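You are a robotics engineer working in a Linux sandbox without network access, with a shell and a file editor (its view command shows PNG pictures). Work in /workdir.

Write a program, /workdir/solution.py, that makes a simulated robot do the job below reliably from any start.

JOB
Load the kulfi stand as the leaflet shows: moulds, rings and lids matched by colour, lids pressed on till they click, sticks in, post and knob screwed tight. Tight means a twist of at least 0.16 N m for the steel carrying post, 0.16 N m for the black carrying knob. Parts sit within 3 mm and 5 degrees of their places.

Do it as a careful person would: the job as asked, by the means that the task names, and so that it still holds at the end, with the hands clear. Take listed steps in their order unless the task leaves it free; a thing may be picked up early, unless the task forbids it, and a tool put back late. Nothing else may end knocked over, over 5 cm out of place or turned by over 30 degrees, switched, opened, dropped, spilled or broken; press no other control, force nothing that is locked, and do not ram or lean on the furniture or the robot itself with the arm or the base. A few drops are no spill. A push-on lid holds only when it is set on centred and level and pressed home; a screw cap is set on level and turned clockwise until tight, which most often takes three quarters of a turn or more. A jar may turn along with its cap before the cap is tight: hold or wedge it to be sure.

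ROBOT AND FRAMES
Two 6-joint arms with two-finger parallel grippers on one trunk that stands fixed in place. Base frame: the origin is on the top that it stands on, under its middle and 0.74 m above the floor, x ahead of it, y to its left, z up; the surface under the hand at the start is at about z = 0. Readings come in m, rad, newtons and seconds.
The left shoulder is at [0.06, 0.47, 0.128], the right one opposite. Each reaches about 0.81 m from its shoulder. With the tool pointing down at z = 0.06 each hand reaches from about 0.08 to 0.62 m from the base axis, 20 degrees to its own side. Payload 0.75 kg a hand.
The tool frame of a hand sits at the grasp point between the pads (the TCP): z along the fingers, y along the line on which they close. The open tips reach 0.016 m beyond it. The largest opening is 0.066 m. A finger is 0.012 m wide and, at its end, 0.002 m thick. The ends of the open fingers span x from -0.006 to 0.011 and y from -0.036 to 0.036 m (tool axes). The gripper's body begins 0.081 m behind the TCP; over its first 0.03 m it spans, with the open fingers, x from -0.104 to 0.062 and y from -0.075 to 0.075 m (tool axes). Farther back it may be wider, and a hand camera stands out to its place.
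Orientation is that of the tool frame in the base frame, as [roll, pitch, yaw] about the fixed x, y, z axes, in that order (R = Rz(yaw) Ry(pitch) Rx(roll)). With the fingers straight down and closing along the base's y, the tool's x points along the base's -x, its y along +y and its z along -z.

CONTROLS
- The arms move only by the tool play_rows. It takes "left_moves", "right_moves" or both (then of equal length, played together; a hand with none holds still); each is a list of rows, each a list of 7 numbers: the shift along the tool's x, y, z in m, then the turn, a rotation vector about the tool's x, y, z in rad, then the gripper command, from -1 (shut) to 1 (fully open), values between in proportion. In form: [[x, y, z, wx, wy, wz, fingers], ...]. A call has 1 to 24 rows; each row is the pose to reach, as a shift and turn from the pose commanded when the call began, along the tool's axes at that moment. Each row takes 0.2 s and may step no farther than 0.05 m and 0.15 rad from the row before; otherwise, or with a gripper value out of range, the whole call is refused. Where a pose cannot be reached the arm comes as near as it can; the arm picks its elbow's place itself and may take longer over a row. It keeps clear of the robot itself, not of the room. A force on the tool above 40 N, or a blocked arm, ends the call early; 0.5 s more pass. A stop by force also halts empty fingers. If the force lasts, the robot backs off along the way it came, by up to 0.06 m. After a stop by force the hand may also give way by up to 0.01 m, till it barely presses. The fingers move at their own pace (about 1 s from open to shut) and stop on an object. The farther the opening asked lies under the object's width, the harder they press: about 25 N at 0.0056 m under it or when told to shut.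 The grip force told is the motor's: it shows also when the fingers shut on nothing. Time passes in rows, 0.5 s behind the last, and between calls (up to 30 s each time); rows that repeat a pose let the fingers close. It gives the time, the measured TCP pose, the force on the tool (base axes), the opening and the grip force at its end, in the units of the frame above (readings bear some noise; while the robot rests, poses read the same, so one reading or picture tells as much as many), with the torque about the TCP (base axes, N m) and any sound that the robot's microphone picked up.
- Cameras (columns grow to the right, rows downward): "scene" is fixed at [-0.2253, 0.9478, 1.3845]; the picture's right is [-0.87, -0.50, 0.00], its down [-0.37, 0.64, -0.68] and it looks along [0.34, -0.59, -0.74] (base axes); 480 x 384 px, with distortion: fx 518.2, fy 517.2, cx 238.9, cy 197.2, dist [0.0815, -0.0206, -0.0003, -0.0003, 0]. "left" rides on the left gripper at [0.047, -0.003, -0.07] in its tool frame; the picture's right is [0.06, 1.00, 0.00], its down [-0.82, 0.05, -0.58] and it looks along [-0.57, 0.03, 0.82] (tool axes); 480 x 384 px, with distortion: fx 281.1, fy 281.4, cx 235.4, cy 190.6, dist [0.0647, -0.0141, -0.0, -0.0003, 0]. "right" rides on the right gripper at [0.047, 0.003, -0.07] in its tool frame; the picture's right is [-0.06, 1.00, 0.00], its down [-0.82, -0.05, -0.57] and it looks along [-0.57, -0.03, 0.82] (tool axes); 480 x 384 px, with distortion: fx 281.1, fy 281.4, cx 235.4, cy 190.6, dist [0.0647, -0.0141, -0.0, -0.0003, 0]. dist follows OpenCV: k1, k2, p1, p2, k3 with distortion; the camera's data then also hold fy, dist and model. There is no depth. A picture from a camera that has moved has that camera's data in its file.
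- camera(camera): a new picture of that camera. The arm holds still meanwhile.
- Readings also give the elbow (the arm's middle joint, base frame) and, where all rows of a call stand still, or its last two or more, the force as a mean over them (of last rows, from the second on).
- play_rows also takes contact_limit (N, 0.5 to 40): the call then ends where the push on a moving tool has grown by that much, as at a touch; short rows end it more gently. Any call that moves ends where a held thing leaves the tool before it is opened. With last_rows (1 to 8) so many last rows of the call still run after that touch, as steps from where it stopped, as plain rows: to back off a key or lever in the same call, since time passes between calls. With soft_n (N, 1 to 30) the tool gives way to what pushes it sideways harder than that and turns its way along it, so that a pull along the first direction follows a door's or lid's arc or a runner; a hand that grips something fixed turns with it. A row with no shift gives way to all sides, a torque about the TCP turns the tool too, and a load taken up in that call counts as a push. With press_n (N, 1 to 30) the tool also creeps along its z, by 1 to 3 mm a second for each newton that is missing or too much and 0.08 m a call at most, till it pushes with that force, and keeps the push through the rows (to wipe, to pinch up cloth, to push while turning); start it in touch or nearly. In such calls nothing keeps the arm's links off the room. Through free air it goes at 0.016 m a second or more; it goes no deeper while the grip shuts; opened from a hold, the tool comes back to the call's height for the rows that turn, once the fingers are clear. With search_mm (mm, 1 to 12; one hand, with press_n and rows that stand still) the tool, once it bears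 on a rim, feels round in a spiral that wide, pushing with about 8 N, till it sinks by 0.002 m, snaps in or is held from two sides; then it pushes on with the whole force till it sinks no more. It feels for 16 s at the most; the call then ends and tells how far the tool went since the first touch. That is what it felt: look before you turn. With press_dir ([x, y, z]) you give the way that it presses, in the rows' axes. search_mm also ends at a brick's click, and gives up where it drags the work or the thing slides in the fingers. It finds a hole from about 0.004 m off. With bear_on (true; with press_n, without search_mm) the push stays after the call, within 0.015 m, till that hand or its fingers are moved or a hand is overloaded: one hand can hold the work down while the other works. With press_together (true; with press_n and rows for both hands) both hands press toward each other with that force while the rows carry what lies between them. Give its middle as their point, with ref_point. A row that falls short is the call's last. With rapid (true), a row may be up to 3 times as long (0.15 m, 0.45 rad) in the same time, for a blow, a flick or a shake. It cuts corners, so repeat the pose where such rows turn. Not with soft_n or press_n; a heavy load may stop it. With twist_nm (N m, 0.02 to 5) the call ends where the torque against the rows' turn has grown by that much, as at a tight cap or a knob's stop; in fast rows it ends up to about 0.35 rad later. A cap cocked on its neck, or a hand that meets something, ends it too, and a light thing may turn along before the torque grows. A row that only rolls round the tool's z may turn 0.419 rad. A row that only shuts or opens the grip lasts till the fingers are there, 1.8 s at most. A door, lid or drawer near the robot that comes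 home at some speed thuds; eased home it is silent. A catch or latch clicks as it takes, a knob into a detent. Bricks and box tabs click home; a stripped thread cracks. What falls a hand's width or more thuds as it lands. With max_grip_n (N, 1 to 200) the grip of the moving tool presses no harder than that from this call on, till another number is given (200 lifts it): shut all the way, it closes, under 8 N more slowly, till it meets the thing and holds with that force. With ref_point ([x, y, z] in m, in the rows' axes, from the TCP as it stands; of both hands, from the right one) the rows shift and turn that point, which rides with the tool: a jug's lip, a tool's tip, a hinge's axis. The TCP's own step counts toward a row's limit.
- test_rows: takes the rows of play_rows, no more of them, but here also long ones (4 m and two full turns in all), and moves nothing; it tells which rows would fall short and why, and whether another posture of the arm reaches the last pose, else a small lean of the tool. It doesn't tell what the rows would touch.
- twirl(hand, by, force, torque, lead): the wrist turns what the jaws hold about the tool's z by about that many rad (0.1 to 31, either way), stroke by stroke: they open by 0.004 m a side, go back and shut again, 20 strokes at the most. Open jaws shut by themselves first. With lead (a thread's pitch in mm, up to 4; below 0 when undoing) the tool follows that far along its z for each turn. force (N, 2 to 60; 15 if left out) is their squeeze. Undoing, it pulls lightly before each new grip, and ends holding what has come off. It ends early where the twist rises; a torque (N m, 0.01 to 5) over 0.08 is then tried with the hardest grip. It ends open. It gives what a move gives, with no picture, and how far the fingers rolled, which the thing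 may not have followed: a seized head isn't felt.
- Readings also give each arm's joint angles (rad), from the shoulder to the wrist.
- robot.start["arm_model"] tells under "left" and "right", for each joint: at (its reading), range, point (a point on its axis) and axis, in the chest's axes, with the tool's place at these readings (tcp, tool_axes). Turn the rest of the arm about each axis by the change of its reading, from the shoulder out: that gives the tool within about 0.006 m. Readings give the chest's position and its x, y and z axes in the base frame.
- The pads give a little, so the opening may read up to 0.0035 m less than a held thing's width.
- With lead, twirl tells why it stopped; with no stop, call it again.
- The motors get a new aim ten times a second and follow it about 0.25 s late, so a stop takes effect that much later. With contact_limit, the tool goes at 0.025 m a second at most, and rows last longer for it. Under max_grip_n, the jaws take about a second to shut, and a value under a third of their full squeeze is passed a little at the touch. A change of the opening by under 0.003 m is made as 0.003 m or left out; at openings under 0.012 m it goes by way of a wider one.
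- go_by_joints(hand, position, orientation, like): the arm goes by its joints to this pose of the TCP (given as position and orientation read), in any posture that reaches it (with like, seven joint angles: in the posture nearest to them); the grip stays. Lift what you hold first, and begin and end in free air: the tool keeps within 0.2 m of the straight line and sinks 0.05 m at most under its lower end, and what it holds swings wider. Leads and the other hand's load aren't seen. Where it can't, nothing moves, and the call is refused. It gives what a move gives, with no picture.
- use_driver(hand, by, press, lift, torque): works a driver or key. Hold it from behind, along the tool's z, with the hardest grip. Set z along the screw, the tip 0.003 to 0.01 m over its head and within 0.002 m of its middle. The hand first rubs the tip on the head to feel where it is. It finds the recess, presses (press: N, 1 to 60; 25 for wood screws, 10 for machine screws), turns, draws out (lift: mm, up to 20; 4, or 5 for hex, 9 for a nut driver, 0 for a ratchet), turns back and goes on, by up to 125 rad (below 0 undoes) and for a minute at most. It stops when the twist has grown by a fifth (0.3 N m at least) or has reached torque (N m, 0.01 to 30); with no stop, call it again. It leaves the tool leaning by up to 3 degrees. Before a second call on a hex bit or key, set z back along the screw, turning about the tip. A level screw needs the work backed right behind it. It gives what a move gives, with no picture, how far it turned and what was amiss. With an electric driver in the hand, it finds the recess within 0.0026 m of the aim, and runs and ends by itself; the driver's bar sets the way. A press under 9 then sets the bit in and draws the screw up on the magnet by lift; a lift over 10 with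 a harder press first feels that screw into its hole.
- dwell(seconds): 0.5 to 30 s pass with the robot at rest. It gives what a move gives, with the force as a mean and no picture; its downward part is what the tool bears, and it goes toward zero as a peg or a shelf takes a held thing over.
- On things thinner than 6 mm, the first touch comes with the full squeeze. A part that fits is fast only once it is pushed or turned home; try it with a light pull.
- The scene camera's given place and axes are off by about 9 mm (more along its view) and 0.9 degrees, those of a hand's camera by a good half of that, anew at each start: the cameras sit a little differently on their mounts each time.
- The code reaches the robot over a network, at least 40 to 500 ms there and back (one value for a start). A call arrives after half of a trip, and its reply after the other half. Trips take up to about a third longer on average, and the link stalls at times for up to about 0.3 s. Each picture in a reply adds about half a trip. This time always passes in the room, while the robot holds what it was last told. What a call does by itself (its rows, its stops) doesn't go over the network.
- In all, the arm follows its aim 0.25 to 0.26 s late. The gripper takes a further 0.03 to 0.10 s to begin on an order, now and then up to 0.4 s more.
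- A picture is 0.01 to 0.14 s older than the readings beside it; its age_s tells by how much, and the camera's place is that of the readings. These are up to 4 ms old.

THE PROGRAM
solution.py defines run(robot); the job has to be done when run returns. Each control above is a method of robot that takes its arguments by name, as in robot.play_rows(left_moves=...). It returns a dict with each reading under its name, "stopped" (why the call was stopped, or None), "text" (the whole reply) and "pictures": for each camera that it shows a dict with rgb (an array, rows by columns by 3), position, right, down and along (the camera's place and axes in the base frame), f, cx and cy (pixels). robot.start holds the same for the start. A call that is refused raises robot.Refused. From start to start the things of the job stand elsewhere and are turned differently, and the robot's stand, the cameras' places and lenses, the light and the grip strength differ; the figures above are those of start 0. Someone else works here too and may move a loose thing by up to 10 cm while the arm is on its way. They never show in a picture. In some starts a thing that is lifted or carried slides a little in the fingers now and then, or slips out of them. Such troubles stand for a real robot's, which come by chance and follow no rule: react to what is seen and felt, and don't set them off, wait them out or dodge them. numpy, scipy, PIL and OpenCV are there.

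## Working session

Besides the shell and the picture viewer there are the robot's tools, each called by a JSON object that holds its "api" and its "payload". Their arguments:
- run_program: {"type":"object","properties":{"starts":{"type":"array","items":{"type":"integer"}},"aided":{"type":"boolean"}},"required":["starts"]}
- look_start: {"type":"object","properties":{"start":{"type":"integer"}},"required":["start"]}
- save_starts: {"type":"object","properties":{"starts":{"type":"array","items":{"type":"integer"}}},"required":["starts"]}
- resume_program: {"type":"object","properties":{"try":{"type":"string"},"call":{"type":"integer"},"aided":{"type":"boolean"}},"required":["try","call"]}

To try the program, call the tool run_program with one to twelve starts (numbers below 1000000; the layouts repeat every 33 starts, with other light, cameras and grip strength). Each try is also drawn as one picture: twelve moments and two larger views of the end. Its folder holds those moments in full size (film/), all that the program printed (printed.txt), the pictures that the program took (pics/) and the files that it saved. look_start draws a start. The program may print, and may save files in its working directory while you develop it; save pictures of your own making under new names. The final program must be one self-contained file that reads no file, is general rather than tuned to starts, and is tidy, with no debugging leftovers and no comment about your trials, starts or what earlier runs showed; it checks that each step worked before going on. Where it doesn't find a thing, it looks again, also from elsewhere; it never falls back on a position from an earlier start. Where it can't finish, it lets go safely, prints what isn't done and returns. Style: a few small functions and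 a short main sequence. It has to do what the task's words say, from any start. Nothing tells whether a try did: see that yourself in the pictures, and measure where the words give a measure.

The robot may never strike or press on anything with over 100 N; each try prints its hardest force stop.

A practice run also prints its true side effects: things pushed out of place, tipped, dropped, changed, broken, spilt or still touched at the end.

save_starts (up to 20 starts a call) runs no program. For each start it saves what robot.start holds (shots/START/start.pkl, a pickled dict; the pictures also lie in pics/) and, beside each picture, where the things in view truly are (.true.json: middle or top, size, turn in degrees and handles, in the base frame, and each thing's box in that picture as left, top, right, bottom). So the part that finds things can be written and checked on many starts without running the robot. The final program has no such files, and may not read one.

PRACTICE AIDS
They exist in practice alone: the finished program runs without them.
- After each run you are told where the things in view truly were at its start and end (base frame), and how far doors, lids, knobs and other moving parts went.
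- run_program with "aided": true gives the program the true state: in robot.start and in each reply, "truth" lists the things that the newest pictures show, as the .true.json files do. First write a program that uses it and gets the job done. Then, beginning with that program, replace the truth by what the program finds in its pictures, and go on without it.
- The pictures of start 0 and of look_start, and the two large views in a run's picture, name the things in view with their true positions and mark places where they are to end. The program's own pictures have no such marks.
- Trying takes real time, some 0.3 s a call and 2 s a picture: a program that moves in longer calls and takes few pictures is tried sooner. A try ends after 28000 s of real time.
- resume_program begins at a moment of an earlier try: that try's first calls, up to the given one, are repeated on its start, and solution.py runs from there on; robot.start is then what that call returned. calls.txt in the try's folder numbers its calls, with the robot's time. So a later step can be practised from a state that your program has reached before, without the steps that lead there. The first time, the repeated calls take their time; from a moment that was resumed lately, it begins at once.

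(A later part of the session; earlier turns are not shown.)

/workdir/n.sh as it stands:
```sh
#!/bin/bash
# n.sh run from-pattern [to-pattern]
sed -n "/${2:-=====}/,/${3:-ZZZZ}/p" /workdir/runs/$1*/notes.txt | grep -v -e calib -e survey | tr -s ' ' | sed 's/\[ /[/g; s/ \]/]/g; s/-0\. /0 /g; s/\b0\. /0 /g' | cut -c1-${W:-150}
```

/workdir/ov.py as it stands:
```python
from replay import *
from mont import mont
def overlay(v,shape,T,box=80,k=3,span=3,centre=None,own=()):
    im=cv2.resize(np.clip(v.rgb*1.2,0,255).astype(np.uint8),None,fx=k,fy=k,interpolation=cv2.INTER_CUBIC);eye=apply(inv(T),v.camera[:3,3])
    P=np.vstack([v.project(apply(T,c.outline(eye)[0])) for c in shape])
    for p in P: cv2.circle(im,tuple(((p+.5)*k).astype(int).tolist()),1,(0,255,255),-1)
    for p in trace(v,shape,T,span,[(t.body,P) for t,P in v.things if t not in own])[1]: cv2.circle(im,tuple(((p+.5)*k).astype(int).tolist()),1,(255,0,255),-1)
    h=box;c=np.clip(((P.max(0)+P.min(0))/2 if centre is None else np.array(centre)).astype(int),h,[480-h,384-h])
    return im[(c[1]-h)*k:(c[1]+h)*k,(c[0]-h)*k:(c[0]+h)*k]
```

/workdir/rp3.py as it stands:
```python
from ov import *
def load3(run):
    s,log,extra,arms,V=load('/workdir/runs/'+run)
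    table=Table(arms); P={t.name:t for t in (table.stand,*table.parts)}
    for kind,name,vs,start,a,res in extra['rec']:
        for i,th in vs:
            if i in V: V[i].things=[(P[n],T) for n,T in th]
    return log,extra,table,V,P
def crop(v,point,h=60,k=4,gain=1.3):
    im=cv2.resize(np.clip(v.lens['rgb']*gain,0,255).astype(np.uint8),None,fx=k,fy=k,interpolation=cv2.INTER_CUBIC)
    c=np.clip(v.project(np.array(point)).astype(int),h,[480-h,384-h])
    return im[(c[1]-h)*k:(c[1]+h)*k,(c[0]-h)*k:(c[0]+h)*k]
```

{"api": "run_program", "payload": {"starts": [243,246,247,255,261,260,237,245,251,249,263,262]}}

```text
start 243: the program ran to its end; ended at 1872 s after 875 calls; force stops 0; side effects: none; picture: runs/031_start243/film.png
truly, at the start (base frame, m): kulfi stand middle [0.32, 0.1, 0.034], turned -90.0 degrees; red kulfi mould middle [0.31, 0.239, 0.048], turned 63.0 degrees; kulfi stick middle [0.439, -0.106, 0.051], turned -112.0 degrees; yellow kulfi mould middle [0.074, 0.319, 0.048], turned -15.0 degrees; kulfi stick middle [0.419, -0.156, 0.051], turned -112.0 degrees; green kulfi mould middle [0.422, 0.244, 0.048], turned -105.0 degrees; kulfi stick middle [0.398, -0.207, 0.051], turned -112.0 degrees; blue kulfi mould middle [0.065, 0.191, 0.048], turned -160.0 degrees; kulfi stick middle [0.495, -0.128, 0.051], turned -112.0 degrees; orange kulfi mould middle [0.345, 0.382, 0.054], turned -93.0 degrees; kulfi stick middle [0.474, -0.179, 0.051], turned -112.0 degrees; purple kulfi mould middle [0.42, 0.377, 0.054], turned -93.0 degrees; kulfi stick middle [0.453, -0.23, 0.051], turned -112.0 degrees; red mould lid middle [0.302, -0.163, 0.007], turned -105.0 degrees; yellow mould lid middle [0.096, -0.294, 0.007], turned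 18.0 degrees; green mould lid middle [0.12, 0.062, 0.007], turned 158.0 degrees
truly, at the end (base frame, m): kulfi stand middle [0.301, 0.111, 0.034], turned -97.0 degrees; red kulfi mould middle [0.293, 0.044, 0.056], turned 74.0 degrees; green kulfi mould middle [0.364, 0.137, 0.056], turned -129.0 degrees; kulfi stick middle [0.364, 0.137, 0.101], turned -116.0 degrees; blue kulfi mould middle [0.31, 0.178, 0.056], turned -126.0 degrees; kulfi stick middle [0.293, 0.043, 0.101], turned -96.0 degrees; orange kulfi mould middle [0.248, 0.152, 0.056], turned -143.0 degrees; kulfi stick middle [0.239, 0.085, 0.101], turned -86.0 degrees; purple kulfi mould middle [0.239, 0.084, 0.056], turned -150.0 degrees; kulfi stick middle [0.355, 0.07, 0.101], turned -101.0 degrees; red mould lid middle [0.293, 0.044, 0.101], turned -102.0 degrees; yellow mould lid middle [0.355, 0.07, 0.101], turned 20.0 degrees; green mould lid middle [0.364, 0.137, 0.101], turned -174.0 degrees; blue mould lid middle [0.31, 0.178, 0.101], turned -156.0 degrees; purple mould lid middle [0.239, 0.084, 0.101], turned 64.0 degrees; steel carrying post middle [0.301, 0.111, 0.112], turned -152.0 degrees
875 calls; it did not go in; it did not go in; it did not go in; it did not go in

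start 246: the program ran to its end; ended at 1639 s after 843 calls; force stops 0; side effects: none; picture: runs/031_start246/film.png
truly, at the start (base frame, m): kulfi stand middle [0.382, -0.068, 0.034], turned -92.0 degrees; red kulfi mould middle [0.451, 0.082, 0.048], turned 52.0 degrees; kulfi stick middle [0.457, -0.277, 0.051], turned -71.0 degrees; yellow kulfi mould middle [0.352, 0.262, 0.048], turned 160.0 degrees; kulfi stick middle [0.474, -0.329, 0.051], turned -71.0 degrees; green kulfi mould middle [0.526, 0.14, 0.054], turned -87.0 degrees; kulfi stick middle [0.492, -0.382, 0.051], turned -71.0 degrees; blue kulfi mould middle [0.184, 0.164, 0.048], turned -122.0 degrees; kulfi stick middle [0.514, -0.258, 0.051], turned -71.0 degrees; orange kulfi mould middle [0.447, 0.215, 0.054], turned -87.0 degrees; kulfi stick middle [0.531, -0.31, 0.051], turned -71.0 degrees; purple kulfi mould middle [0.522, 0.219, 0.054], turned -87.0 degrees; kulfi stick middle [0.549, -0.362, 0.051], turned -71.0 degrees; red mould lid middle [0.367, -0.293, 0.007], turned 39.0 degrees; yellow mould lid middle [0.115, -0.291, 0.007], turned 18.0 degrees; green mould lid middle [0.187, -0.179, 0.007], turned -148.0 degrees
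truly, at the end (base frame, m): kulfi stand middle [0.381, -0.07, 0.034], turned -93.0 degrees; red kulfi mould middle [0.378, -0.139, 0.056], turned -16.0 degrees; kulfi stick middle [0.442, -0.038, 0.101], turned -53.0 degrees; yellow kulfi mould middle [0.438, -0.107, 0.056], turned 79.0 degrees; kulfi stick middle [0.377, -0.138, 0.101], turned -46.0 degrees; green kulfi mould middle [0.441, -0.039, 0.056], turned -89.0 degrees; kulfi stick middle [0.32, -0.103, 0.101], turned -25.0 degrees; blue kulfi mould middle [0.384, -0.003, 0.056], turned -110.0 degrees; kulfi stick middle [0.324, -0.034, 0.101], turned -40.0 degrees; orange kulfi mould middle [0.324, -0.033, 0.056], turned -116.0 degrees; kulfi stick middle [0.384, -0.003, 0.101], turned -37.0 degrees; purple kulfi mould middle [0.32, -0.102, 0.056], turned -127.0 degrees; kulfi stick middle [0.439, -0.107, 0.101], turned -40.0 degrees; red mould lid middle [0.378, -0.139, 0.101], turned 20.0 degrees; yellow mould lid middle [0.438, -0.107, 0.101], turned -14.0 degrees; green mould lid middle [0.441, -0.039, 0.101], turned -168.0 degrees
843 calls; it did not go in; it did not go in

start 247: the simulator could not run this start; take another

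start 255: the program ran to its end; ended at 1564 s after 783 calls; force stops 0; side effects: none; picture: runs/031_start255/film.png
truly, at the start (base frame, m): kulfi stand middle [0.235, -0.067, 0.034], turned -94.0 degrees; red kulfi mould middle [0.27, 0.145, 0.054], turned -90.0 degrees; kulfi stick middle [0.363, -0.231, 0.051], turned -103.0 degrees; yellow kulfi mould middle [-0.003, 0.154, 0.048], turned -11.0 degrees; kulfi stick middle [0.351, -0.284, 0.051], turned -103.0 degrees; green kulfi mould middle [0.45, 0.053, 0.048], turned 129.0 degrees; kulfi stick middle [0.339, -0.338, 0.051], turned -103.0 degrees; blue kulfi mould middle [0.117, 0.141, 0.048], turned 102.0 degrees; kulfi stick middle [0.422, -0.244, 0.051], turned -103.0 degrees; orange kulfi mould middle [0.357, 0.326, 0.048], turned -80.0 degrees; kulfi stick middle [0.41, -0.297, 0.051], turned -103.0 degrees; purple kulfi mould middle [0.345, 0.225, 0.054], turned -90.0 degrees; kulfi stick middle [0.398, -0.351, 0.051], turned -103.0 degrees; red mould lid middle [0.242, -0.312, 0.007], turned -94.0 degrees; yellow mould lid middle [0.215, -0.418, 0.007], turned -176.0 degrees; green mould lid middle [0.038, -0.16, 0.007], turned 109.0 degrees
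truly, at the end (base frame, m): kulfi stand middle [0.234, -0.069, 0.034], turned -94.0 degrees; red kulfi mould middle [0.228, -0.137, 0.056], turned -109.0 degrees; kulfi stick middle [0.295, -0.039, 0.101], turned -85.0 degrees; yellow kulfi mould middle [0.29, -0.108, 0.056], turned 21.0 degrees; kulfi stick middle [0.229, -0.137, 0.101], turned -71.0 degrees; green kulfi mould middle [0.295, -0.04, 0.056], turned 113.0 degrees; kulfi stick middle [0.178, -0.03, 0.101], turned -50.0 degrees; blue kulfi mould middle [0.238, 0.0, 0.056], turned 114.0 degrees; kulfi stick middle [0.172, -0.099, 0.101], turned -63.0 degrees; orange kulfi mould middle [0.178, -0.03, 0.056], turned -128.0 degrees; kulfi stick middle [0.29, -0.107, 0.101], turned -67.0 degrees; purple kulfi mould middle [0.172, -0.098, 0.056], turned -127.0 degrees; kulfi stick middle [0.238, 0.0, 0.101], turned -54.0 degrees; red mould lid middle [0.228, -0.137, 0.101], turned -124.0 degrees; yellow mould lid middle [0.29, -0.108, 0.101], turned -137.0 degrees; green mould lid middle [0.295, -0.04, 0.101], turned 94.0 degrees
783 calls;

start 261: the simulator could not run this start; take another

start 260: the program ran to its end; ended at 285 s after 120 calls; force stops 0; side effects: ku mould blue is still touched; picture: runs/031_start260/film.png
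truly, at the start (base frame, m): kulfi stand middle [0.285, 0.01, 0.034], turned 115.0 degrees; red kulfi mould middle [0.332, 0.193, 0.054], turned -89.0 degrees; kulfi stick middle [0.368, -0.191, 0.051], turned -76.0 degrees; yellow kulfi mould middle [0.048, 0.217, 0.048], turned 27.0 degrees; kulfi stick middle [0.381, -0.244, 0.051], turned -76.0 degrees; green kulfi mould middle [0.407, 0.194, 0.054], turned -89.0 degrees; kulfi stick middle [0.395, -0.297, 0.051], turned -76.0 degrees; blue kulfi mould middle [0.076, 0.061, 0.048], turned 16.0 degrees; kulfi stick middle [0.426, -0.176, 0.051], turned -76.0 degrees; orange kulfi mould middle [0.239, 0.325, 0.048], turned -19.0 degrees; kulfi stick middle [0.439, -0.229, 0.051], turned -76.0 degrees; purple kulfi mould middle [0.406, 0.274, 0.054], turned -89.0 degrees; kulfi stick middle [0.453, -0.282, 0.051], turned -76.0 degrees; red mould lid middle [0.291, -0.235, 0.007], turned 176.0 degrees; yellow mould lid middle [0.08, -0.33, 0.007], turned 77.0 degrees; green mould lid middle [0.117, -0.189, 0.007], turned -39.0 degrees
truly, at the end (base frame, m): kulfi stand middle [0.285, 0.01, 0.034], turned 115.0 degrees; red kulfi mould middle [0.332, 0.193, 0.054], turned -89.0 degrees; kulfi stick middle [0.368, -0.191, 0.051], turned -76.0 degrees; yellow kulfi mould middle [0.048, 0.217, 0.048], turned 27.0 degrees; kulfi stick middle [0.381, -0.244, 0.051], turned -76.0 degrees; green kulfi mould middle [0.407, 0.194, 0.054], turned -89.0 degrees; kulfi stick middle [0.395, -0.297, 0.051], turned -76.0 degrees; blue kulfi mould middle [0.348, 0.512, 0.235], turned 159.0 degrees; kulfi stick middle [0.426, -0.176, 0.051], turned -76.0 degrees; kulfi stick middle [0.439, -0.229, 0.051], turned -76.0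 degrees; purple kulfi mould middle [0.406, 0.274, 0.054], turned -89.0 degrees; kulfi stick middle [0.453, -0.282, 0.051], turned -76.0 degrees; red mould lid middle [0.291, -0.235, 0.007], turned 176.0 degrees; yellow mould lid middle [0.08, -0.33, 0.007], turned 77.0 degrees; green mould lid middle [0.117, -0.189, 0.007], turned -39.0 degrees; blue mould lid middle [0.265, -0.395, 0.007], turned 45.0 degrees
Giving up (blue mould: the stand has been moved).
Not in place: red mould, yellow mould, green mould, blue mould, orange mould, purple mould, red lid, yellow lid, green lid, blue lid, orange lid, purple lid, red mould's stick, yellow mould's stick, green mould's stick, blue mould's stick, orange mould's stick, purple mould's stick, post, knob
Not tight: post, knob
120 calls; the stand has been moved; the stand has been moved; the stand has been moved; the stand has been moved; the stand has been moved; the stand has been moved

start 237: the program ran to its end; ended at 1651 s after 831 calls; force stops 0; side effects: none; picture: runs/031_start237/film.png
truly, at the start (base frame, m): kulfi stand middle [0.247, -0.032, 0.034], turned -107.0 degrees; red kulfi mould middle [0.285, 0.154, 0.054], turned -86.0 degrees; kulfi stick middle [0.341, -0.233, 0.051], turned -70.0 degrees; yellow kulfi mould middle [0.127, 0.311, 0.048], turned 2.0 degrees; kulfi stick middle [0.359, -0.285, 0.051], turned -70.0 degrees; green kulfi mould middle [0.36, 0.159, 0.054], turned -86.0 degrees; kulfi stick middle [0.378, -0.337, 0.051], turned -70.0 degrees; blue kulfi mould middle [0.076, 0.063, 0.048], turned -164.0 degrees; kulfi stick middle [0.397, -0.213, 0.051], turned -70.0 degrees; orange kulfi mould middle [0.28, 0.234, 0.054], turned -86.0 degrees;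 kulfi stick middle [0.416, -0.265, 0.051], turned -70.0 degrees; purple kulfi mould middle [0.355, 0.239, 0.054], turned -86.0 degrees; kulfi stick middle [0.435, -0.316, 0.051], turned -70.0 degrees; red mould lid middle [0.271, -0.34, 0.007], turned 180.0 degrees; yellow mould lid middle [0.016, -0.222, 0.007], turned 69.0 degrees; green mould lid middle [0.065, -0.135, 0.007], turned 84.0 degrees
truly, at the end (base frame, m): kulfi stand middle [0.247, -0.03, 0.034], turned -107.0 degrees; red kulfi mould middle [0.227, -0.096, 0.056], turned -76.0 degrees; kulfi stick middle [0.2, 0.02, 0.101], turned -28.0 degrees; yellow kulfi mould middle [0.293, -0.08, 0.056], turned 3.0 degrees; kulfi stick middle [0.314, -0.015, 0.101], turned -43.0 degrees; green kulfi mould middle [0.313, -0.015, 0.056], turned -101.0 degrees; kulfi stick middle [0.267, 0.035, 0.101], turned -26.0 degrees; blue kulfi mould middle [0.267, 0.035, 0.056], turned 116.0 degrees; kulfi stick middle [0.227, -0.096, 0.101], turned -39.0 degrees; orange kulfi mould middle [0.2, 0.019, 0.056], turned -109.0 degrees; kulfi stick middle [0.18, -0.045, 0.101], turned -23.0 degrees; purple kulfi mould middle [0.18, -0.045, 0.056], turned -123.0 degrees; kulfi stick middle [0.292, -0.08, 0.101], turned -60.0 degrees; red mould lid middle [0.227, -0.096, 0.101], turned -146.0 degrees; yellow mould lid middle [0.293, -0.08, 0.101], turned 29.0 degrees; green mould lid middle [0.313, -0.015, 0.101], turned 145.0 degrees
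831 calls; it did not go in; it did not go in

start 245: the program ran to its end; ended at 1658 s after 808 calls; force stops 0; side effects: none; picture: runs/031_start245/film.png
truly, at the start (base frame, m): kulfi stand middle [0.271, 0.077, 0.034], turned 99.0 degrees; red kulfi mould middle [0.27, 0.245, 0.054], turned -90.0 degrees; kulfi stick middle [0.332, -0.16, 0.051], turned -87.0 degrees; yellow kulfi mould middle [0.143, 0.309, 0.048], turned -157.0 degrees; kulfi stick middle [0.335, -0.215, 0.051], turned -87.0 degrees; green kulfi mould middle [0.345, 0.245, 0.054], turned -90.0 degrees; kulfi stick middle [0.338, -0.27, 0.051], turned -87.0 degrees; blue kulfi mould middle [0.048, 0.163, 0.048], turned 75.0 degrees; kulfi stick middle [0.392, -0.157, 0.051], turned -87.0 degrees; orange kulfi mould middle [0.066, 0.301, 0.048], turned 85.0 degrees; kulfi stick middle [0.395, -0.212, 0.051], turned -87.0 degrees; purple kulfi mould middle [0.345, 0.325, 0.054], turned -90.0 degrees; kulfi stick middle [0.398, -0.267, 0.051], turned -87.0 degrees; red mould lid middle [0.261, -0.224, 0.007], turned -73.0 degrees; yellow mould lid middle [0.144, -0.352, 0.007], turned -66.0 degrees; green mould lid middle [0.074, -0.093, 0.007], turned 173.0 degrees
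truly, at the end (base frame, m): kulfi stand middle [0.271, 0.078, 0.034], turned 99.0 degrees; red kulfi mould middle [0.261, 0.146, 0.056], turned -97.0 degrees; kulfi stick middle [0.334, 0.054, 0.101], turned -62.0 degrees; yellow kulfi mould middle [0.207, 0.103, 0.056], turned -161.0 degrees; kulfi stick middle [0.208, 0.103, 0.101], turned -52.0 degrees; green kulfi mould middle [0.219, 0.036, 0.056], turned -122.0 degrees; kulfi stick middle [0.26, 0.147, 0.101], turned -55.0 degrees; blue kulfi mould middle [0.281, 0.012, 0.056], turned 103.0 degrees; kulfi stick middle [0.281, 0.012, 0.101], turned -48.0 degrees; orange kulfi mould middle [0.334, 0.054, 0.056], turned 82.0 degrees; kulfi stick middle [0.219, 0.036, 0.101], turned -51.0 degrees; purple kulfi mould middle [0.324, 0.121, 0.056], turned -117.0 degrees; kulfi stick middle [0.324, 0.121, 0.101], turned -56.0 degrees; red mould lid middle [0.261, 0.146, 0.101], turned 17.0 degrees; yellow mould lid middle [0.207, 0.103, 0.101], turned -47.0 degrees; green mould lid middle [0.219, 0.036, 0.101], turned 159.0 degrees
808 calls; it did not go in; it did not go in

start 251: the program ran to its end; ended at 1729 s after 819 calls; force stops 1, the hardest at 40 N; side effects: none; picture: runs/031_start251/film.png
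truly, at the start (base frame, m): kulfi stand middle [0.284, 0.03, 0.034], turned -92.0 degrees; red kulfi mould middle [0.293, 0.176, 0.048], turned -124.0 degrees; kulfi stick middle [0.389, -0.151, 0.051], turned -95.0 degrees; yellow kulfi mould middle [0.019, 0.292, 0.048], turned 81.0 degrees; kulfi stick middle [0.385, -0.206, 0.051], turned -95.0 degrees; green kulfi mould middle [0.379, 0.2, 0.054], turned -111.0 degrees; kulfi stick middle [0.38, -0.261, 0.051], turned -95.0 degrees; blue kulfi mould middle [0.07, 0.15, 0.048], turned 170.0 degrees; kulfi stick middle [0.449, -0.156, 0.051], turned -95.0 degrees; orange kulfi mould middle [0.337, 0.302, 0.054], turned -111.0 degrees; kulfi stick middle [0.445, -0.211, 0.051], turned -95.0 degrees; purple kulfi mould middle [0.407, 0.275, 0.054], turned -111.0 degrees; kulfi stick middle [0.44, -0.266, 0.051], turned -95.0 degrees; red mould lid middle [0.264, -0.229, 0.007], turned -101.0 degrees; yellow mould lid middle [0.044, -0.244, 0.007], turned -1.0 degrees; green mould lid middle [0.095, -0.126, 0.007], turned 39.0 degrees
truly, at the end (base frame, m): kulfi stand middle [0.284, 0.031, 0.034], turned -93.0 degrees; red kulfi mould middle [0.281, -0.037, 0.056], turned -140.0 degrees; kulfi stick middle [0.224, 0.0, 0.101], turned -74.0 degrees; yellow kulfi mould middle [0.341, -0.005, 0.056], turned 123.0 degrees; kulfi stick middle [0.342, -0.005, 0.101], turned -75.0 degrees; green kulfi mould middle [0.345, 0.062, 0.056], turned -142.0 degrees; kulfi stick middle [0.287, 0.099, 0.101], turned -60.0 degrees; blue kulfi mould middle [0.287, 0.099, 0.056], turned -175.0 degrees; kulfi stick middle [0.227, 0.067, 0.101], turned -63.0 degrees; orange kulfi mould middle [0.227, 0.068, 0.056], turned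 162.0 degrees; kulfi stick middle [0.281, -0.038, 0.101], turned -58.0 degrees; purple kulfi mould middle [0.224, 0.0, 0.056], turned -151.0 degrees; kulfi stick middle [0.345, 0.062, 0.101], turned -62.0 degrees; red mould lid middle [0.281, -0.037, 0.101], turned -141.0 degrees; yellow mould lid middle [0.341, -0.005, 0.101], turned -54.0 degrees; green mould lid middle [0.345, 0.062, 0.101], turned 89.0 degrees
819 calls; the right hand met something or lost its load; it did not go in

start 249: the program ran to its end; ended at 1821 s after 947 calls; force stops 0; side effects: none; picture: runs/031_start249/film.png
truly, at the start (base frame, m): kulfi stand middle [0.409, 0.077, 0.034], turned -79.0 degrees; red kulfi mould middle [0.37, 0.245, 0.054], turned -90.0 degrees; kulfi stick middle [0.482, -0.118, 0.051], turned -97.0 degrees; yellow kulfi mould middle [0.2, 0.369, 0.048], turned -92.0 degrees; kulfi stick middle [0.475, -0.173, 0.051], turned -97.0 degrees; green kulfi mould middle [0.445, 0.245, 0.054], turned -90.0 degrees; kulfi stick middle [0.469, -0.227, 0.051], turned -97.0 degrees; blue kulfi mould middle [0.137, 0.242, 0.048], turned -53.0 degrees; kulfi stick middle [0.541, -0.125, 0.051], turned -97.0 degrees; orange kulfi mould middle [0.414, 0.397, 0.048], turned 118.0 degrees; kulfi stick middle [0.535, -0.18, 0.051], turned -97.0 degrees; purple kulfi mould middle [0.445, 0.325, 0.054], turned -90.0 degrees; kulfi stick middle [0.528, -0.235, 0.051], turned -97.0 degrees; red mould lid middle [0.38, -0.232, 0.007], turned -105.0 degrees; green mould lid middle [0.214, -0.015, 0.007], turned -167.0 degrees; blue mould lid middle [0.341, -0.359, 0.007], turned -9.0 degrees
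truly, at the end (base frame, m): kulfi stand middle [0.405, 0.076, 0.034], turned -81.0 degrees; red kulfi mould middle [0.415, 0.009, 0.056], turned -109.0 degrees; kulfi stick middle [0.416, 0.01, 0.101], turned -85.0 degrees; yellow kulfi mould middle [0.469, 0.052, 0.056], turned -104.0 degrees; kulfi stick middle [0.468, 0.052, 0.101], turned -99.0 degrees; green kulfi mould middle [0.457, 0.119, 0.056], turned -104.0 degrees; kulfi stick middle [0.457, 0.119, 0.101], turned -94.0 degrees; blue kulfi mould middle [0.394, 0.143, 0.056], turned -25.0 degrees; kulfi stick middle [0.352, 0.033, 0.101], turned -71.0 degrees; orange kulfi mould middle [0.34, 0.101, 0.056], turned 76.0 degrees; kulfi stick middle [0.341, 0.1, 0.101], turned -60.0 degrees; purple kulfi mould middle [0.352, 0.033, 0.056], turned -128.0 degrees; kulfi stick middle [0.394, 0.143, 0.101], turned -85.0 degrees; red mould lid middle [0.415, 0.009, 0.101], turned -90.0 degrees; yellow mould lid middle [0.469, 0.052, 0.101], turned -72.0 degrees; green mould lid middle [0.457, 0.119, 0.101], turned -138.0 degrees
947 calls; the left hand met something or lost its load; it has been moved; it did not go in; it did not go in; it did not go in; it did not go in

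start 263: the program ran to its end; ended at 1944 s after 906 calls; force stops 0; side effects: none; picture: runs/031_start263/film.png
truly, at the start (base frame, m): kulfi stand middle [0.306, -0.088, 0.034], turned -67.0 degrees; red kulfi mould middle [0.334, 0.107, 0.054], turned -89.0 degrees; kulfi stick middle [0.408, -0.297, 0.051], turned -85.0 degrees; yellow kulfi mould middle [0.087, 0.178, 0.048], turned 167.0 degrees; kulfi stick middle [0.412, -0.352, 0.051], turned -85.0 degrees; green kulfi mould middle [0.409, 0.108, 0.054], turned -89.0 degrees; kulfi stick middle [0.416, -0.407, 0.051], turned -85.0 degrees; blue kulfi mould middle [0.102, 0.006, 0.048], turned -142.0 degrees; kulfi stick middle [0.467, -0.293, 0.051], turned -85.0 degrees; orange kulfi mould middle [0.318, 0.24, 0.048], turned -78.0 degrees; kulfi stick middle [0.472, -0.347, 0.051], turned -85.0 degrees; purple kulfi mould middle [0.407, 0.188, 0.054], turned -89.0 degrees; kulfi stick middle [0.476, -0.402, 0.051], turned -85.0 degrees; red mould lid middle [0.241, -0.363, 0.007], turned -98.0 degrees; yellow mould lid middle [0.213, -0.492, 0.007], turned 12.0 degrees; green mould lid middle [0.104, -0.191, 0.007], turned -92.0 degrees
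truly, at the end (base frame, m): kulfi stand middle [0.307, -0.099, 0.034], turned -71.0 degrees; red kulfi mould middle [0.328, -0.163, 0.056], turned -109.0 degrees; kulfi stick middle [0.286, -0.035, 0.101], turned -51.0 degrees; yellow kulfi mould middle [0.373, -0.112, 0.056], turned 148.0 degrees; kulfi stick middle [0.352, -0.047, 0.101], turned -50.0 degrees; green kulfi mould middle [0.351, -0.048, 0.056], turned -108.0 degrees; kulfi stick middle [0.24, -0.085, 0.101], turned -41.0 degrees; blue kulfi mould middle [0.286, -0.034, 0.056], turned -133.0 degrees; kulfi stick middle [0.262, -0.15, 0.101], turned -44.0 degrees; orange kulfi mould middle [0.24, -0.085, 0.056], turned -113.0 degrees; kulfi stick middle [0.328, -0.163, 0.101], turned -55.0 degrees; purple kulfi mould middle [0.262, -0.15, 0.056], turned -174.0 degrees; kulfi stick middle [0.374, -0.112, 0.101], turned -50.0 degrees; red mould lid middle [0.328, -0.163, 0.101], turned -102.0 degrees; yellow mould lid middle [0.373, -0.112, 0.101], turned 74.0 degrees; green mould lid middle [0.351, -0.048, 0.101], turned -119.0 degrees
906 calls; it did not go in; the fingers missed it; it did not go in

start 262: the program ran to its end; ended at 1710 s after 836 calls; force stops 0; side effects: none; picture: runs/031_start262/film.png
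truly, at the start (base frame, m): kulfi stand middle [0.315, 0.019, 0.034], turned -81.0 degrees; red kulfi mould middle [0.377, 0.197, 0.054], turned -87.0 degrees; kulfi stick middle [0.389, -0.227, 0.051], turned -74.0 degrees; yellow kulfi mould middle [0.16, 0.342, 0.048], turned -140.0 degrees; kulfi stick middle [0.404, -0.279, 0.051], turned -74.0 degrees; green kulfi mould middle [0.452, 0.201, 0.054], turned -87.0 degrees; kulfi stick middle [0.42, -0.332, 0.051], turned -74.0 degrees; blue kulfi mould middle [0.08, 0.064, 0.048], turned -170.0 degrees; kulfi stick middle [0.446, -0.21, 0.051], turned -74.0 degrees; orange kulfi mould middle [0.313, 0.327, 0.048], turned 23.0 degrees; kulfi stick middle [0.462, -0.262, 0.051], turned -74.0 degrees; purple kulfi mould middle [0.448, 0.281, 0.054], turned -87.0 degrees; kulfi stick middle [0.478, -0.315, 0.051], turned -74.0 degrees; red mould lid middle [0.257, -0.254, 0.007], turned -169.0 degrees; yellow mould lid middle [0.176, -0.341, 0.007], turned -1.0 degrees; green mould lid middle [0.153, -0.017, 0.007], turned -120.0 degrees
truly, at the end (base frame, m): kulfi stand middle [0.311, 0.029, 0.034], turned -80.0 degrees; red kulfi mould middle [0.322, -0.037, 0.056], turned -102.0 degrees; kulfi stick middle [0.3, 0.095, 0.101], turned -27.0 degrees; yellow kulfi mould middle [0.375, 0.006, 0.056], turned 158.0 degrees; kulfi stick middle [0.246, 0.053, 0.101], turned -29.0 degrees; green kulfi mould middle [0.362, 0.073, 0.056], turned -104.0 degrees; kulfi stick middle [0.363, 0.073, 0.101], turned -33.0 degrees; blue kulfi mould middle [0.3, 0.096, 0.056], turned -108.0 degrees; kulfi stick middle [0.375, 0.006, 0.101], turned -47.0 degrees; orange kulfi mould middle [0.246, 0.053, 0.056], turned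 -12.0 degrees; kulfi stick middle [0.322, -0.038, 0.101], turned -43.0 degrees; purple kulfi mould middle [0.258, -0.014, 0.056], turned -125.0 degrees; kulfi stick middle [0.258, -0.014, 0.101], turned -31.0 degrees; red mould lid middle [0.322, -0.037, 0.101], turned 161.0 degrees; yellow mould lid middle [0.375, 0.006, 0.101], turned 6.0 degrees; green mould lid middle [0.362, 0.073, 0.101], turned -93.0 degrees
836 calls; it did not go in; it did not go in
```

```bash
cd /workdir; W=220 ./n.sh 031_start260 "calib" "END" | cut -c1-260 | grep -v "survey scores"; for r in runs/031*; do echo $r $(grep -h "tighten\|END" $r/notes.txt | awk '{print $2,$3,$4}' | tr '\n' ' '); done
```

```text
 87 CHECKPOINT Mould
 87 ===== blue mould clock None real 225 cpu 33
 87 plan blue mould 1.52 left lean 0.5 turn -0.9 None
 89 measure blue mould 90 0.77 [1.3 -5.4 -4.7 0 0 0.] [0.0743 0.0606 -0.0017]
 91 measure blue mould 89 0.72 [-0.4 0.8 1.2 0 0 -0.] [0.0738 0.0614 -0.0004]
 93 settle take [-0.2 -0.2 -1.9]
 94 grip 0.0407 31.1
 97 in hand blue mould 9 56 0.68 [-0.3 0.4 0.7 24.6 -6. 0.] w 0.0405
 97 stand False 1 14 1.0 [0.3 0.8 0 0 0 -4.2] [0.2825 0.0094 0.] yaw 2.016
 97 refind
 99 stand True 1 55 0.86 [0 -0.1 -0.1 0 0 -4.1] [0.2834 0.0096 -0.0001] yaw 2.012
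 99 TROUBLE the stand has been moved
 99 ===== blue mould clock None real 1228 cpu 114
 101 in hand blue mould 9 56 0.67 [0.1 0 -0.1 1.7 0 0.] w 0.0405
 101 stand False 1 9 0.5 [0.6 1. 0 0 0 0.1] [0.2822 0.0097 -0.] yaw 2.012
 101 refind
 103 stand True 7 61 0.86 [7.2 -3.9 -0.1 0 0 113.1] [0.2834 0.0092 -0.0001] yaw 2.008
 103 TROUBLE the stand has been moved
 103 ===== blue mould clock None real 1257 cpu 116
 105 in hand blue mould 9 54 0.64 [0 0 0 0 -0.1 -0.] w 0.0405
 105 stand False 1 10 1.0 [1.1 0.3 0 0 0 2.9] [0.2826 0.01 -0.] yaw 2.008
 105 refind
 107 stand True 7 63 0.89 [0.7 -5.4 -0.1 0 0 113.] [0.2833 0.0093 -0.0001] yaw 2.008
 107 TROUBLE the stand has been moved
 107 ===== blue mould clock None real 1287 cpu 118
 109 in hand blue mould 9 54 0.65 [0.1 0 -0.1 -1.6 0.8 -0.] w 0.0405
 109 stand False 1 10 0.71 [0.7 0.1 0 0 0 2.3] [0.283 0.0099 -0.] yaw 2.008
 109 refind
 111 stand True 7 63 0.88 [7.3 -4.1 -0.1 0 0 111.9] [0.2835 0.009 -0.0001] yaw 2.007
 111 TROUBLE the stand has been moved
 111 ===== blue mould clock None real 1305 cpu 120
 113 in hand blue mould 9 53 0.67 [0.2 0 -0.2 2.7 0.4 -0.] w 0.0405
 113 stand False 1 13 0.93 [1.3 0.3 0 0 0 2.1] [0.2827 0.01 0.] yaw 2.007
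 113 refind
 115 stand True 1 58 0.85 [0.5 0 -0.1 0 0 6.7] [0.2833 0.0095 -0.0001] yaw 2.013
 115 TROUBLE the stand has been moved
 115 ===== blue mould clock None real 1321 cpu 122
 117 in hand blue mould 9 55 0.66 [0 0 0 -1.6 0.2 0.] w 0.0405
 117 stand False 1 10 0.83 [1.1 0.3 0 0 0 -8.8] [0.2826 0.0103 0.] yaw 2.013
 117 refind
 119 stand True 7 63 0.89 [7.4 -4.3 -0.1 0 0 114.4] [0.2836 0.0094 -0.0001] yaw 2.009
 119 TROUBLE the stand has been moved
 119 SET DOWN
 120 END real 1345 cpu 125
runs/031_start237 tighten 0.336 tighten 0.2434 END real 3081
runs/031_start243 tighten 0.3345 tighten 0.2704 END real 3295
runs/031_start245 tighten 0.2681 tighten 0.2329 END real 3113
runs/031_start246 tighten 0.2329 tighten 0.2683 END real 2993
runs/031_start247
runs/031_start249 tighten 0.307 tighten 0.2317 END real 3283
runs/031_start251 tighten 0.2305 tighten 0.2903 END real 3118
runs/031_start255 tighten 0.2607 tighten 0.2574 END real 2967
runs/031_start260 END real 1345
runs/031_start261
runs/031_start262 tighten 0.2827 tighten 0.3082 END real 3134
runs/031_start263 tighten 0.2754 tighten 0.2638 END real 3234grep: runs/031_start247/notes.txt: No such file or directory
grep: runs/031_start261/notes.txt: No such file or directory
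```

```bash
cd /workdir && cat > t13.py <<'EOF'
from rp3 import *
import sys
log,extra,table,V,P=load3(sys.argv[1])
ids=[int(a) for a in sys.argv[2:]]
ims=[]
for i in ids:
    v=V[i]; im=np.clip(v.lens['rgb']*1.2,0,255).astype(np.uint8).copy(); ims.append(im)
while len(ims)%3: ims.append(ims[0]*0)
cv2.imwrite('v/a.png',np.vstack([np.hstack(ims[i:i+3]) for i in range(0,len(ims),3)])[...,::-1])
EOF
python3 t13.py 031_start260 91 97 99
```

```text
(no output)
```

View /workdir/v/a.png

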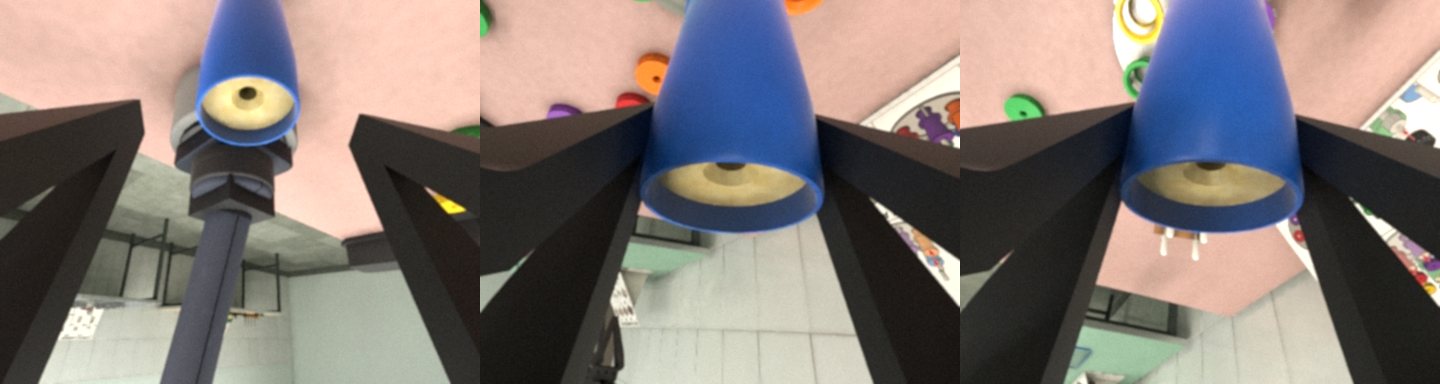

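```bash
cd /workdir && for r in 251 249 263; do echo == $r; grep -B9 -A9 "TROUBLE the\|TROUBLE it has" runs/031_start$r/notes.txt | grep -v "survey scores" | cut -c1-230 | sed -e 's/  */ /g'; done
```

```text
== 251
 294 press [230. 73.4 116.4] [ 0.8 2. 12.5]
 295 ! play_rows None {'heard': 'snap'}
 295 press [229.7 73.1 115.3] [-1.5 -4.9 11.3]
 295 release [-1.1 -0. 0.1] vs nominal [-0.2 2.6 0.1]
 298 ===== yellow lid clock 619.2 real 1720 cpu 142
 298 plan yellow lid 0.0 right lean 0.2 turn -0.0 None
 300 measure yellow lid 43 0.77 [-0.6 2.6 -1.6 0. 0. 0. ] [ 0.0424 -0.2374 -0.0016]
 302 measure yellow lid 53 0.95 [ 0.3 -0.9 2.8 0. 0. 0. ] [ 0.0427 -0.2383 0.0012]
 304 ! play_rows stopped in row 5 (right hand): the force on the tool passed its limit at 40 N (the readings are from after the stop); the commanded pose is now the measured one {}
 304 TROUBLE the right hand met something or lost its load
 304 ===== yellow lid clock 631.2 real 1730 cpu 142
 304 plan yellow lid 0.0 right lean 0.2 turn -0.0 None
 306 measure yellow lid 0 0.0 [0. 0. 0. 0. 0. 0.] [ 0.0427 -0.2383 0.0012]
== 249
 223 release [-1. 0.8 1.4] vs nominal [-1.8 0.6 1.3]
 227 measure orange mould 95 0.98 [ 0.8 -0.2 -0.7 0.9 3. -0. ] [0.3441 0.0994 0.0079]
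 227 ===== blue mould clock None real 1493 cpu 136
 227 plan blue mould 0.243 left lean 0.2 turn -0.0 None
 229 measure blue mould 104 0.6 [ 3.1 -4.7 -5.3 -0. -0. 0. ] [ 0.1361 0.2413 -0.0023]
 231 measure blue mould 101 0.62 [ 0.3 -0.2 0.8 -0. -0. 0. ] [ 0.1364 0.2411 -0.0015]
 233 settle take [ 0.2 -0.2 -0.4]
 234 grip 0.041 30.8
 235 ! play_rows stopped in row 6 (left hand): the held thing left the tool; the commanded pose is now the measured one {}
 235 TROUBLE the left hand met something or lost its load
 235 ===== blue mould clock 415.9 real 1510 cpu 137
 235 plan blue mould 0.243 left lean 0.2 turn -0.0 None
 237 measure blue mould 144 0.83 [2.8 2.2 0.1 0. 0. 0. ] [ 0.1393 0.2433 -0.0014]
 239 measure blue mould 110 0.67 [ 0.4 -0.4 0.1 -0. -0. -0. ] [ 0.1397 0.2429 -0.0012]
 242 settle take [-1.2 0.7 -1.1]
 243 grip 0.0408 30.7
 246 in hand blue mould 9 66 0.69 [-1.3 -0. 1.5 3.6 6.2 -0. ] w 0.0408
 246 stand True 1 163 0.78 [ 0.6 -0.1 -0.4 -0. -0.1 1.5] [ 0.4096 0.0784 -0.0004] yaw -1.362
 249 in hand blue mould 9 66 0.85 [-0.1 0. 0.1 0.4 2.5 -0. ] w 0.0408
--
 320 press [397.1 141.8 113.3] [-3.7 3.8 5.3]
 321 press [396.9 141.5 113.2] [-2. 3.3 8.9]
 322 ! play_rows None {'heard': 'snap'}
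 322 press [397.8 141.8 112.4] [-1.3 3.1 12.6]
 322 release [ 0.5 0. -0.1] vs nominal [ 0.4 -1.4 -0.1]
 325 ===== yellow lid clock 600.4 real 1726 cpu 153
 325 plan yellow lid 1.3066 right lean 0.15 turn -0.0 [ 0.148 -0.006]
 328 measure yellow lid 45 0.8 [-0.3 -1.2 -0.5 0. -0. -0. ] [ 0.0937 -0.2802 -0.0005]
 330 measure yellow lid 0 0.0 [0. 0. 0. 0. 0. 0.] [ 0.0937 -0.2802 -0.0005]
 330 TROUBLE it has been moved
 330 ===== yellow lid clock None real 1745 cpu 159
 330 plan yellow lid 1.3066 right lean 0.15 turn -0.0 [ 0.148 -0.006]
 332 measure yellow lid 0 0.0 [0. 0. 0. 0. 0. 0.] [ 0.0937 -0.2802 -0.0005]
== 263
 326 ! play_rows None {'heard': 'snap'}
 326 press [281.5 -22.6 113.4] [-1.7 -4.8 9.3]
 326 release [0.1 1.7 0.1] vs nominal [1.3 0.6 0.1]
 329 ===== yellow lid clock 692.9 real 1794 cpu 153
 329 plan yellow lid 0.315 right lean 0.05 turn -0.0 None
 331 measure yellow lid 44 0.79 [-0.7 -0. -0.4 -0. -0. 0. ] [ 0.2133 -0.492 -0.0004]
 333 measure yellow lid 55 0.98 [-0.1 0.1 0.7 -0. 0. -0. ] [ 0.2132 -0.492 0.0003]
 335 settle take [-0.7 0.2 -0.3]
 336 grip 0.0 24.3
 339 TROUBLE the fingers missed it
 339 ===== yellow lid clock 714.0 real 1810 cpu 154
 339 plan yellow lid 0.315 right lean 0.05 turn -0.0 None
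 341 measure yellow lid 0 0.0 [0. 0. 0. 0. 0. 0.] [ 0.2132 -0.492 0.0003]
```

```bash
cd /workdir && grep -A12 "^ 306 measure" runs/031_start251/notes.txt | grep -v "survey scores" | cut -c1-400 | sed -e 's/  */ /g'; awk '$1>=306 && $1<=365' runs/031_start251/notes.txt | grep -v "survey scores" | cut -c1-300| sed -e 's/  */ /g' | head -20; python3 - <<'EOF'
from rp3 import *
log,extra,table,V,P=load3('031_start251')
arm=table.right
for i in range(299,306):
    fn,k,r=log[i]
    if 'right_position' in r: print(i+1,fn,len(k.get('right_moves',[])),np.array(r['right_position']),r['right_contact_force'],r['right_width'],r['stopped'])
ims=[np.clip(V[i].lens['rgb']*1.2,0,255).astype(np.uint8) for i in (300,302,306)]
cv2.imwrite('v/a.png',np.hstack(ims)[...,::-1])
EOF
```

```text
 306 measure yellow lid 0 0.0 [0. 0. 0. 0. 0. 0.] [ 0.0427 -0.2383 0.0012]
 351 survey [('red', [0.265, -0.228]), ('yel', [-0.014, -0.228]), ('pur', [0.169, -0.237]), ('red', [0.436, -0.267]), ('yel', [0.379, -0.261]), ('gre', [0.448, -0.156]), ('blu', [0.388, -0.15]), ('ora', [0.382, -0.207]), ('pur', [0.439, -0.213]), ('pos', [0.361, 0.465]), ('kno', [0.256, 0.423])]
 351 plan yellow lid 0.0 right lean 0.2 turn -0.0 None
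 354 measure yellow lid 44 0.79 [-0.5 1.3 -0.6 0. 0. -0. ] [-0.0145 -0.2267 -0.0006]
 356 measure yellow lid 51 0.91 [ 0.3 -1.2 2.2 0. 0. -0. ] [-0.0142 -0.2279 0.0017]
 358 settle take [ 0.7 0.2 -0.1]
 359 grip 0.0478 27.4
 306 measure yellow lid 0 0.0 [0. 0. 0. 0. 0. 0.] [ 0.0427 -0.2383 0.0012]
 351 survey [('red', [0.265, -0.228]), ('yel', [-0.014, -0.228]), ('pur', [0.169, -0.237]), ('red', [0.436, -0.267]), ('yel', [0.379, -0.261]), ('gre', [0.448, -0.156]), ('blu', [0.388, -0.15]), ('ora', [0.382, -0.207]), ('pur', [0.439, -0.213]), ('pos', [0.361, 0.465]), ('kno', [0.256, 0.423])]
 351 plan yellow lid 0.0 right lean 0.2 turn -0.0 None
 354 measure yellow lid 44 0.79 [-0.5 1.3 -0.6 0. 0. -0. ] [-0.0145 -0.2267 -0.0006]
 356 measure yellow lid 51 0.91 [ 0.3 -1.2 2.2 0. 0. -0. ] [-0.0142 -0.2279 0.0017]
 358 settle take [ 0.7 0.2 -0.1]
 359 grip 0.0478 27.4
 363 in hand yellow lid 9 33 0.87 [ 0.2 0. 0.6 0.2 1. -0. ] w 0.0478
 363 measure yellow mould 75 0.91 [-0.5 -1.1 -1.4 0. -0. 0. ] [ 0.343 -0.0045 0.0074]
301 play_rows 8 [ 0.0442 -0.243   0.0773] [0.8, 1.0, 2.6] 0.0659 None
303 play_rows 3 [ 0.0445 -0.2373  0.0464] [-1.0, 1.0, 2.0] 0.0659 None
304 play_rows 5 [ 0.0431 -0.2287  0.032 ] [2.2, -2.1, 3.5] 0.0659 stopped in row 5 (right hand): the force on the tool passed its limit at 40 N (the readings are from after the stop); the commanded pose is now the measured one
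305 play_rows 11 [ 0.0543 -0.2405  0.1684] [-1.7, 4.0, 1.8] 0.0659 None
```

View /workdir/v/a.png

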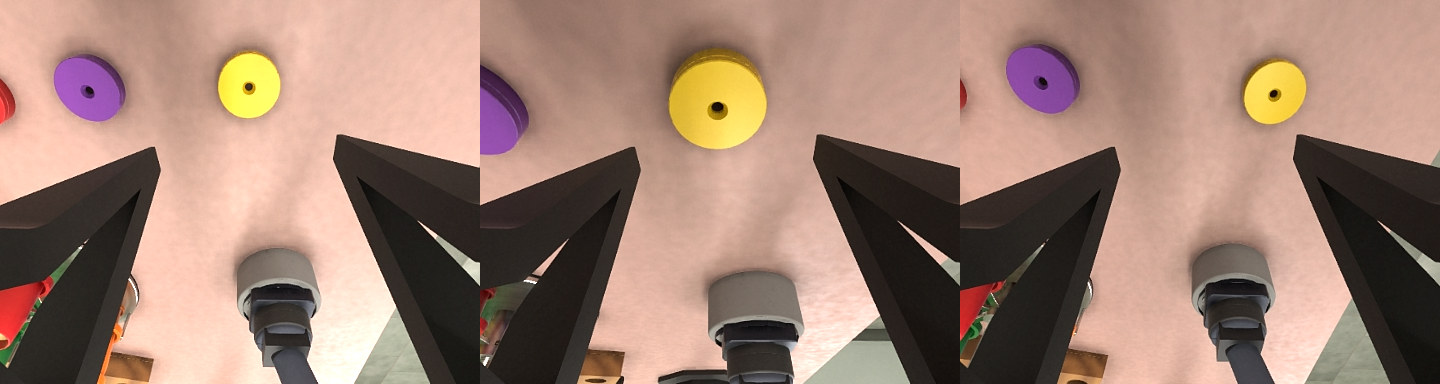

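```bash
cd /workdir && for r in runs/02[1-7]* runs/031*; do [ -f $r/notes.txt ] && awk -v r=$r '/=====/{p=$3" "$4} /TROUBLE/{ $1="";$2=""; printf "%s | %s |%s\n", r, p, $0}' $r/notes.txt; done | grep -v "did not go in" | uniq -c; echo; for r in runs/027* runs/031*; do [ -f $r/notes.txt ] && awk -v r=$r '/=====/{p=$3" "$4} /TROUBLE it did not go in/{ printf "%s %s\n", r, p}' $r/notes.txt; done | uniq -c
```

```text
      1 runs/021_start18 | purple mould |  purple mould: it does not sit in its place
      1 runs/021_start18 | purple mould |  purple mould: it has been moved
      1 runs/021_start18 | purple mould |  purple mould: it does not sit in its place
      1 runs/021_start18 | blue lid |  blue lid: it did not click
      5 runs/021_start18 | blue lid |  blue lid: the right hand met something or lost its load
      1 runs/021_start4 | green mould |  green mould: the left hand met something or lost its load
      6 runs/021_start4 | orange lid |  orange lid: the stand has been moved
      1 runs/022_start34 | blue mould's |  blue mould's stick: it does not sit in its place
      1 runs/022_start34 | blue mould's |  blue mould's stick: the right arm cannot reach
      1 runs/022_start38 | purple lid |  purple lid: the fingers missed it
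      3 runs/022_start51 | blue lid |  blue lid: its place is out of reach
      2 runs/025_start38 | knob  |  knob: the stand has been moved
      1 runs/025_start38 | knob  |  knob: the left hand met something or lost its load
      1 runs/026_start49 | orange lid |  orange lid: it did not click
      1 runs/026_start49 | post  |  post: it does not get tight
      5 runs/026_start49 | post  |  post: the right arm cannot reach
      1 runs/026_start67 | blue lid |  blue lid: it landed on the rim
      1 runs/026_start84 | post  |  post: the stand has been moved
      1 runs/026_start84 | knob  |  knob: it has been moved
      1 runs/026_start84 | knob  |  knob: the stand has been moved
      5 runs/026_start84 | knob  |  knob: the left arm cannot reach
      1 runs/027_start102 | blue lid |  it has been moved
      1 runs/027_start102 | green mould's |  it does not sit in its place
      6 runs/027_start111 | green lid |  the right hand met something or lost its load
      1 runs/027_start114 | orange lid |  the fingers missed it
      6 runs/027_start114 | post clock |  the fingers missed it
      4 runs/027_start115 | orange mould |  the stand is nowhere to be seen
      1 runs/027_start116 | orange lid |  the fingers missed it
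      1 runs/027_start121 | purple mould |  the stand is nowhere to be seen
      1 runs/027_start123 | yellow mould |  the stand has been moved
      4 runs/027_start123 | post clock |  the stand has been moved
      1 runs/027_start123 | knob clock |  the fingers missed it
      5 runs/027_start123 | knob clock |  the left arm cannot reach over there
      1 runs/031_start249 | blue mould |  the left hand met something or lost its load
      1 runs/031_start249 | yellow lid |  it has been moved
      1 runs/031_start251 | yellow lid |  the right hand met something or lost its load
      6 runs/031_start260 | blue mould |  the stand has been moved
      1 runs/031_start263 | yellow lid |  the fingers missed it

      2 runs/027_start102 green mould's
      1 runs/027_start108 yellow mould
      3 runs/027_start108 green lid
      1 runs/027_start108 purple lid
      1 runs/027_start108 post clock
      3 runs/027_start111 blue lid
      3 runs/027_start114 blue lid
      1 runs/027_start114 yellow lid
      1 runs/027_start114 red lid
      1 runs/027_start114 post clock
      1 runs/027_start116 blue lid
      1 runs/027_start116 red lid
      1 runs/027_start121 orange lid
      1 runs/027_start121 yellow mould's
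      1 runs/027_start127 blue lid
      1 runs/027_start127 yellow mould's
      1 runs/027_start129 green lid
      1 runs/027_start129 yellow mould's
      1 runs/031_start237 purple lid
      1 runs/031_start237 post clock
      3 runs/031_start243 orange lid
      1 runs/031_start243 purple mould's
      1 runs/031_start245 purple lid
      1 runs/031_start245 yellow lid
      1 runs/031_start246 red lid
      1 runs/031_start246 knob clock
      1 runs/031_start249 red lid
      2 runs/031_start249 post clock
      1 runs/031_start249 knob clock
      1 runs/031_start251 blue mould's
      2 runs/031_start262 post clock
      1 runs/031_start263 green lid
      1 runs/031_start263 post clock
```

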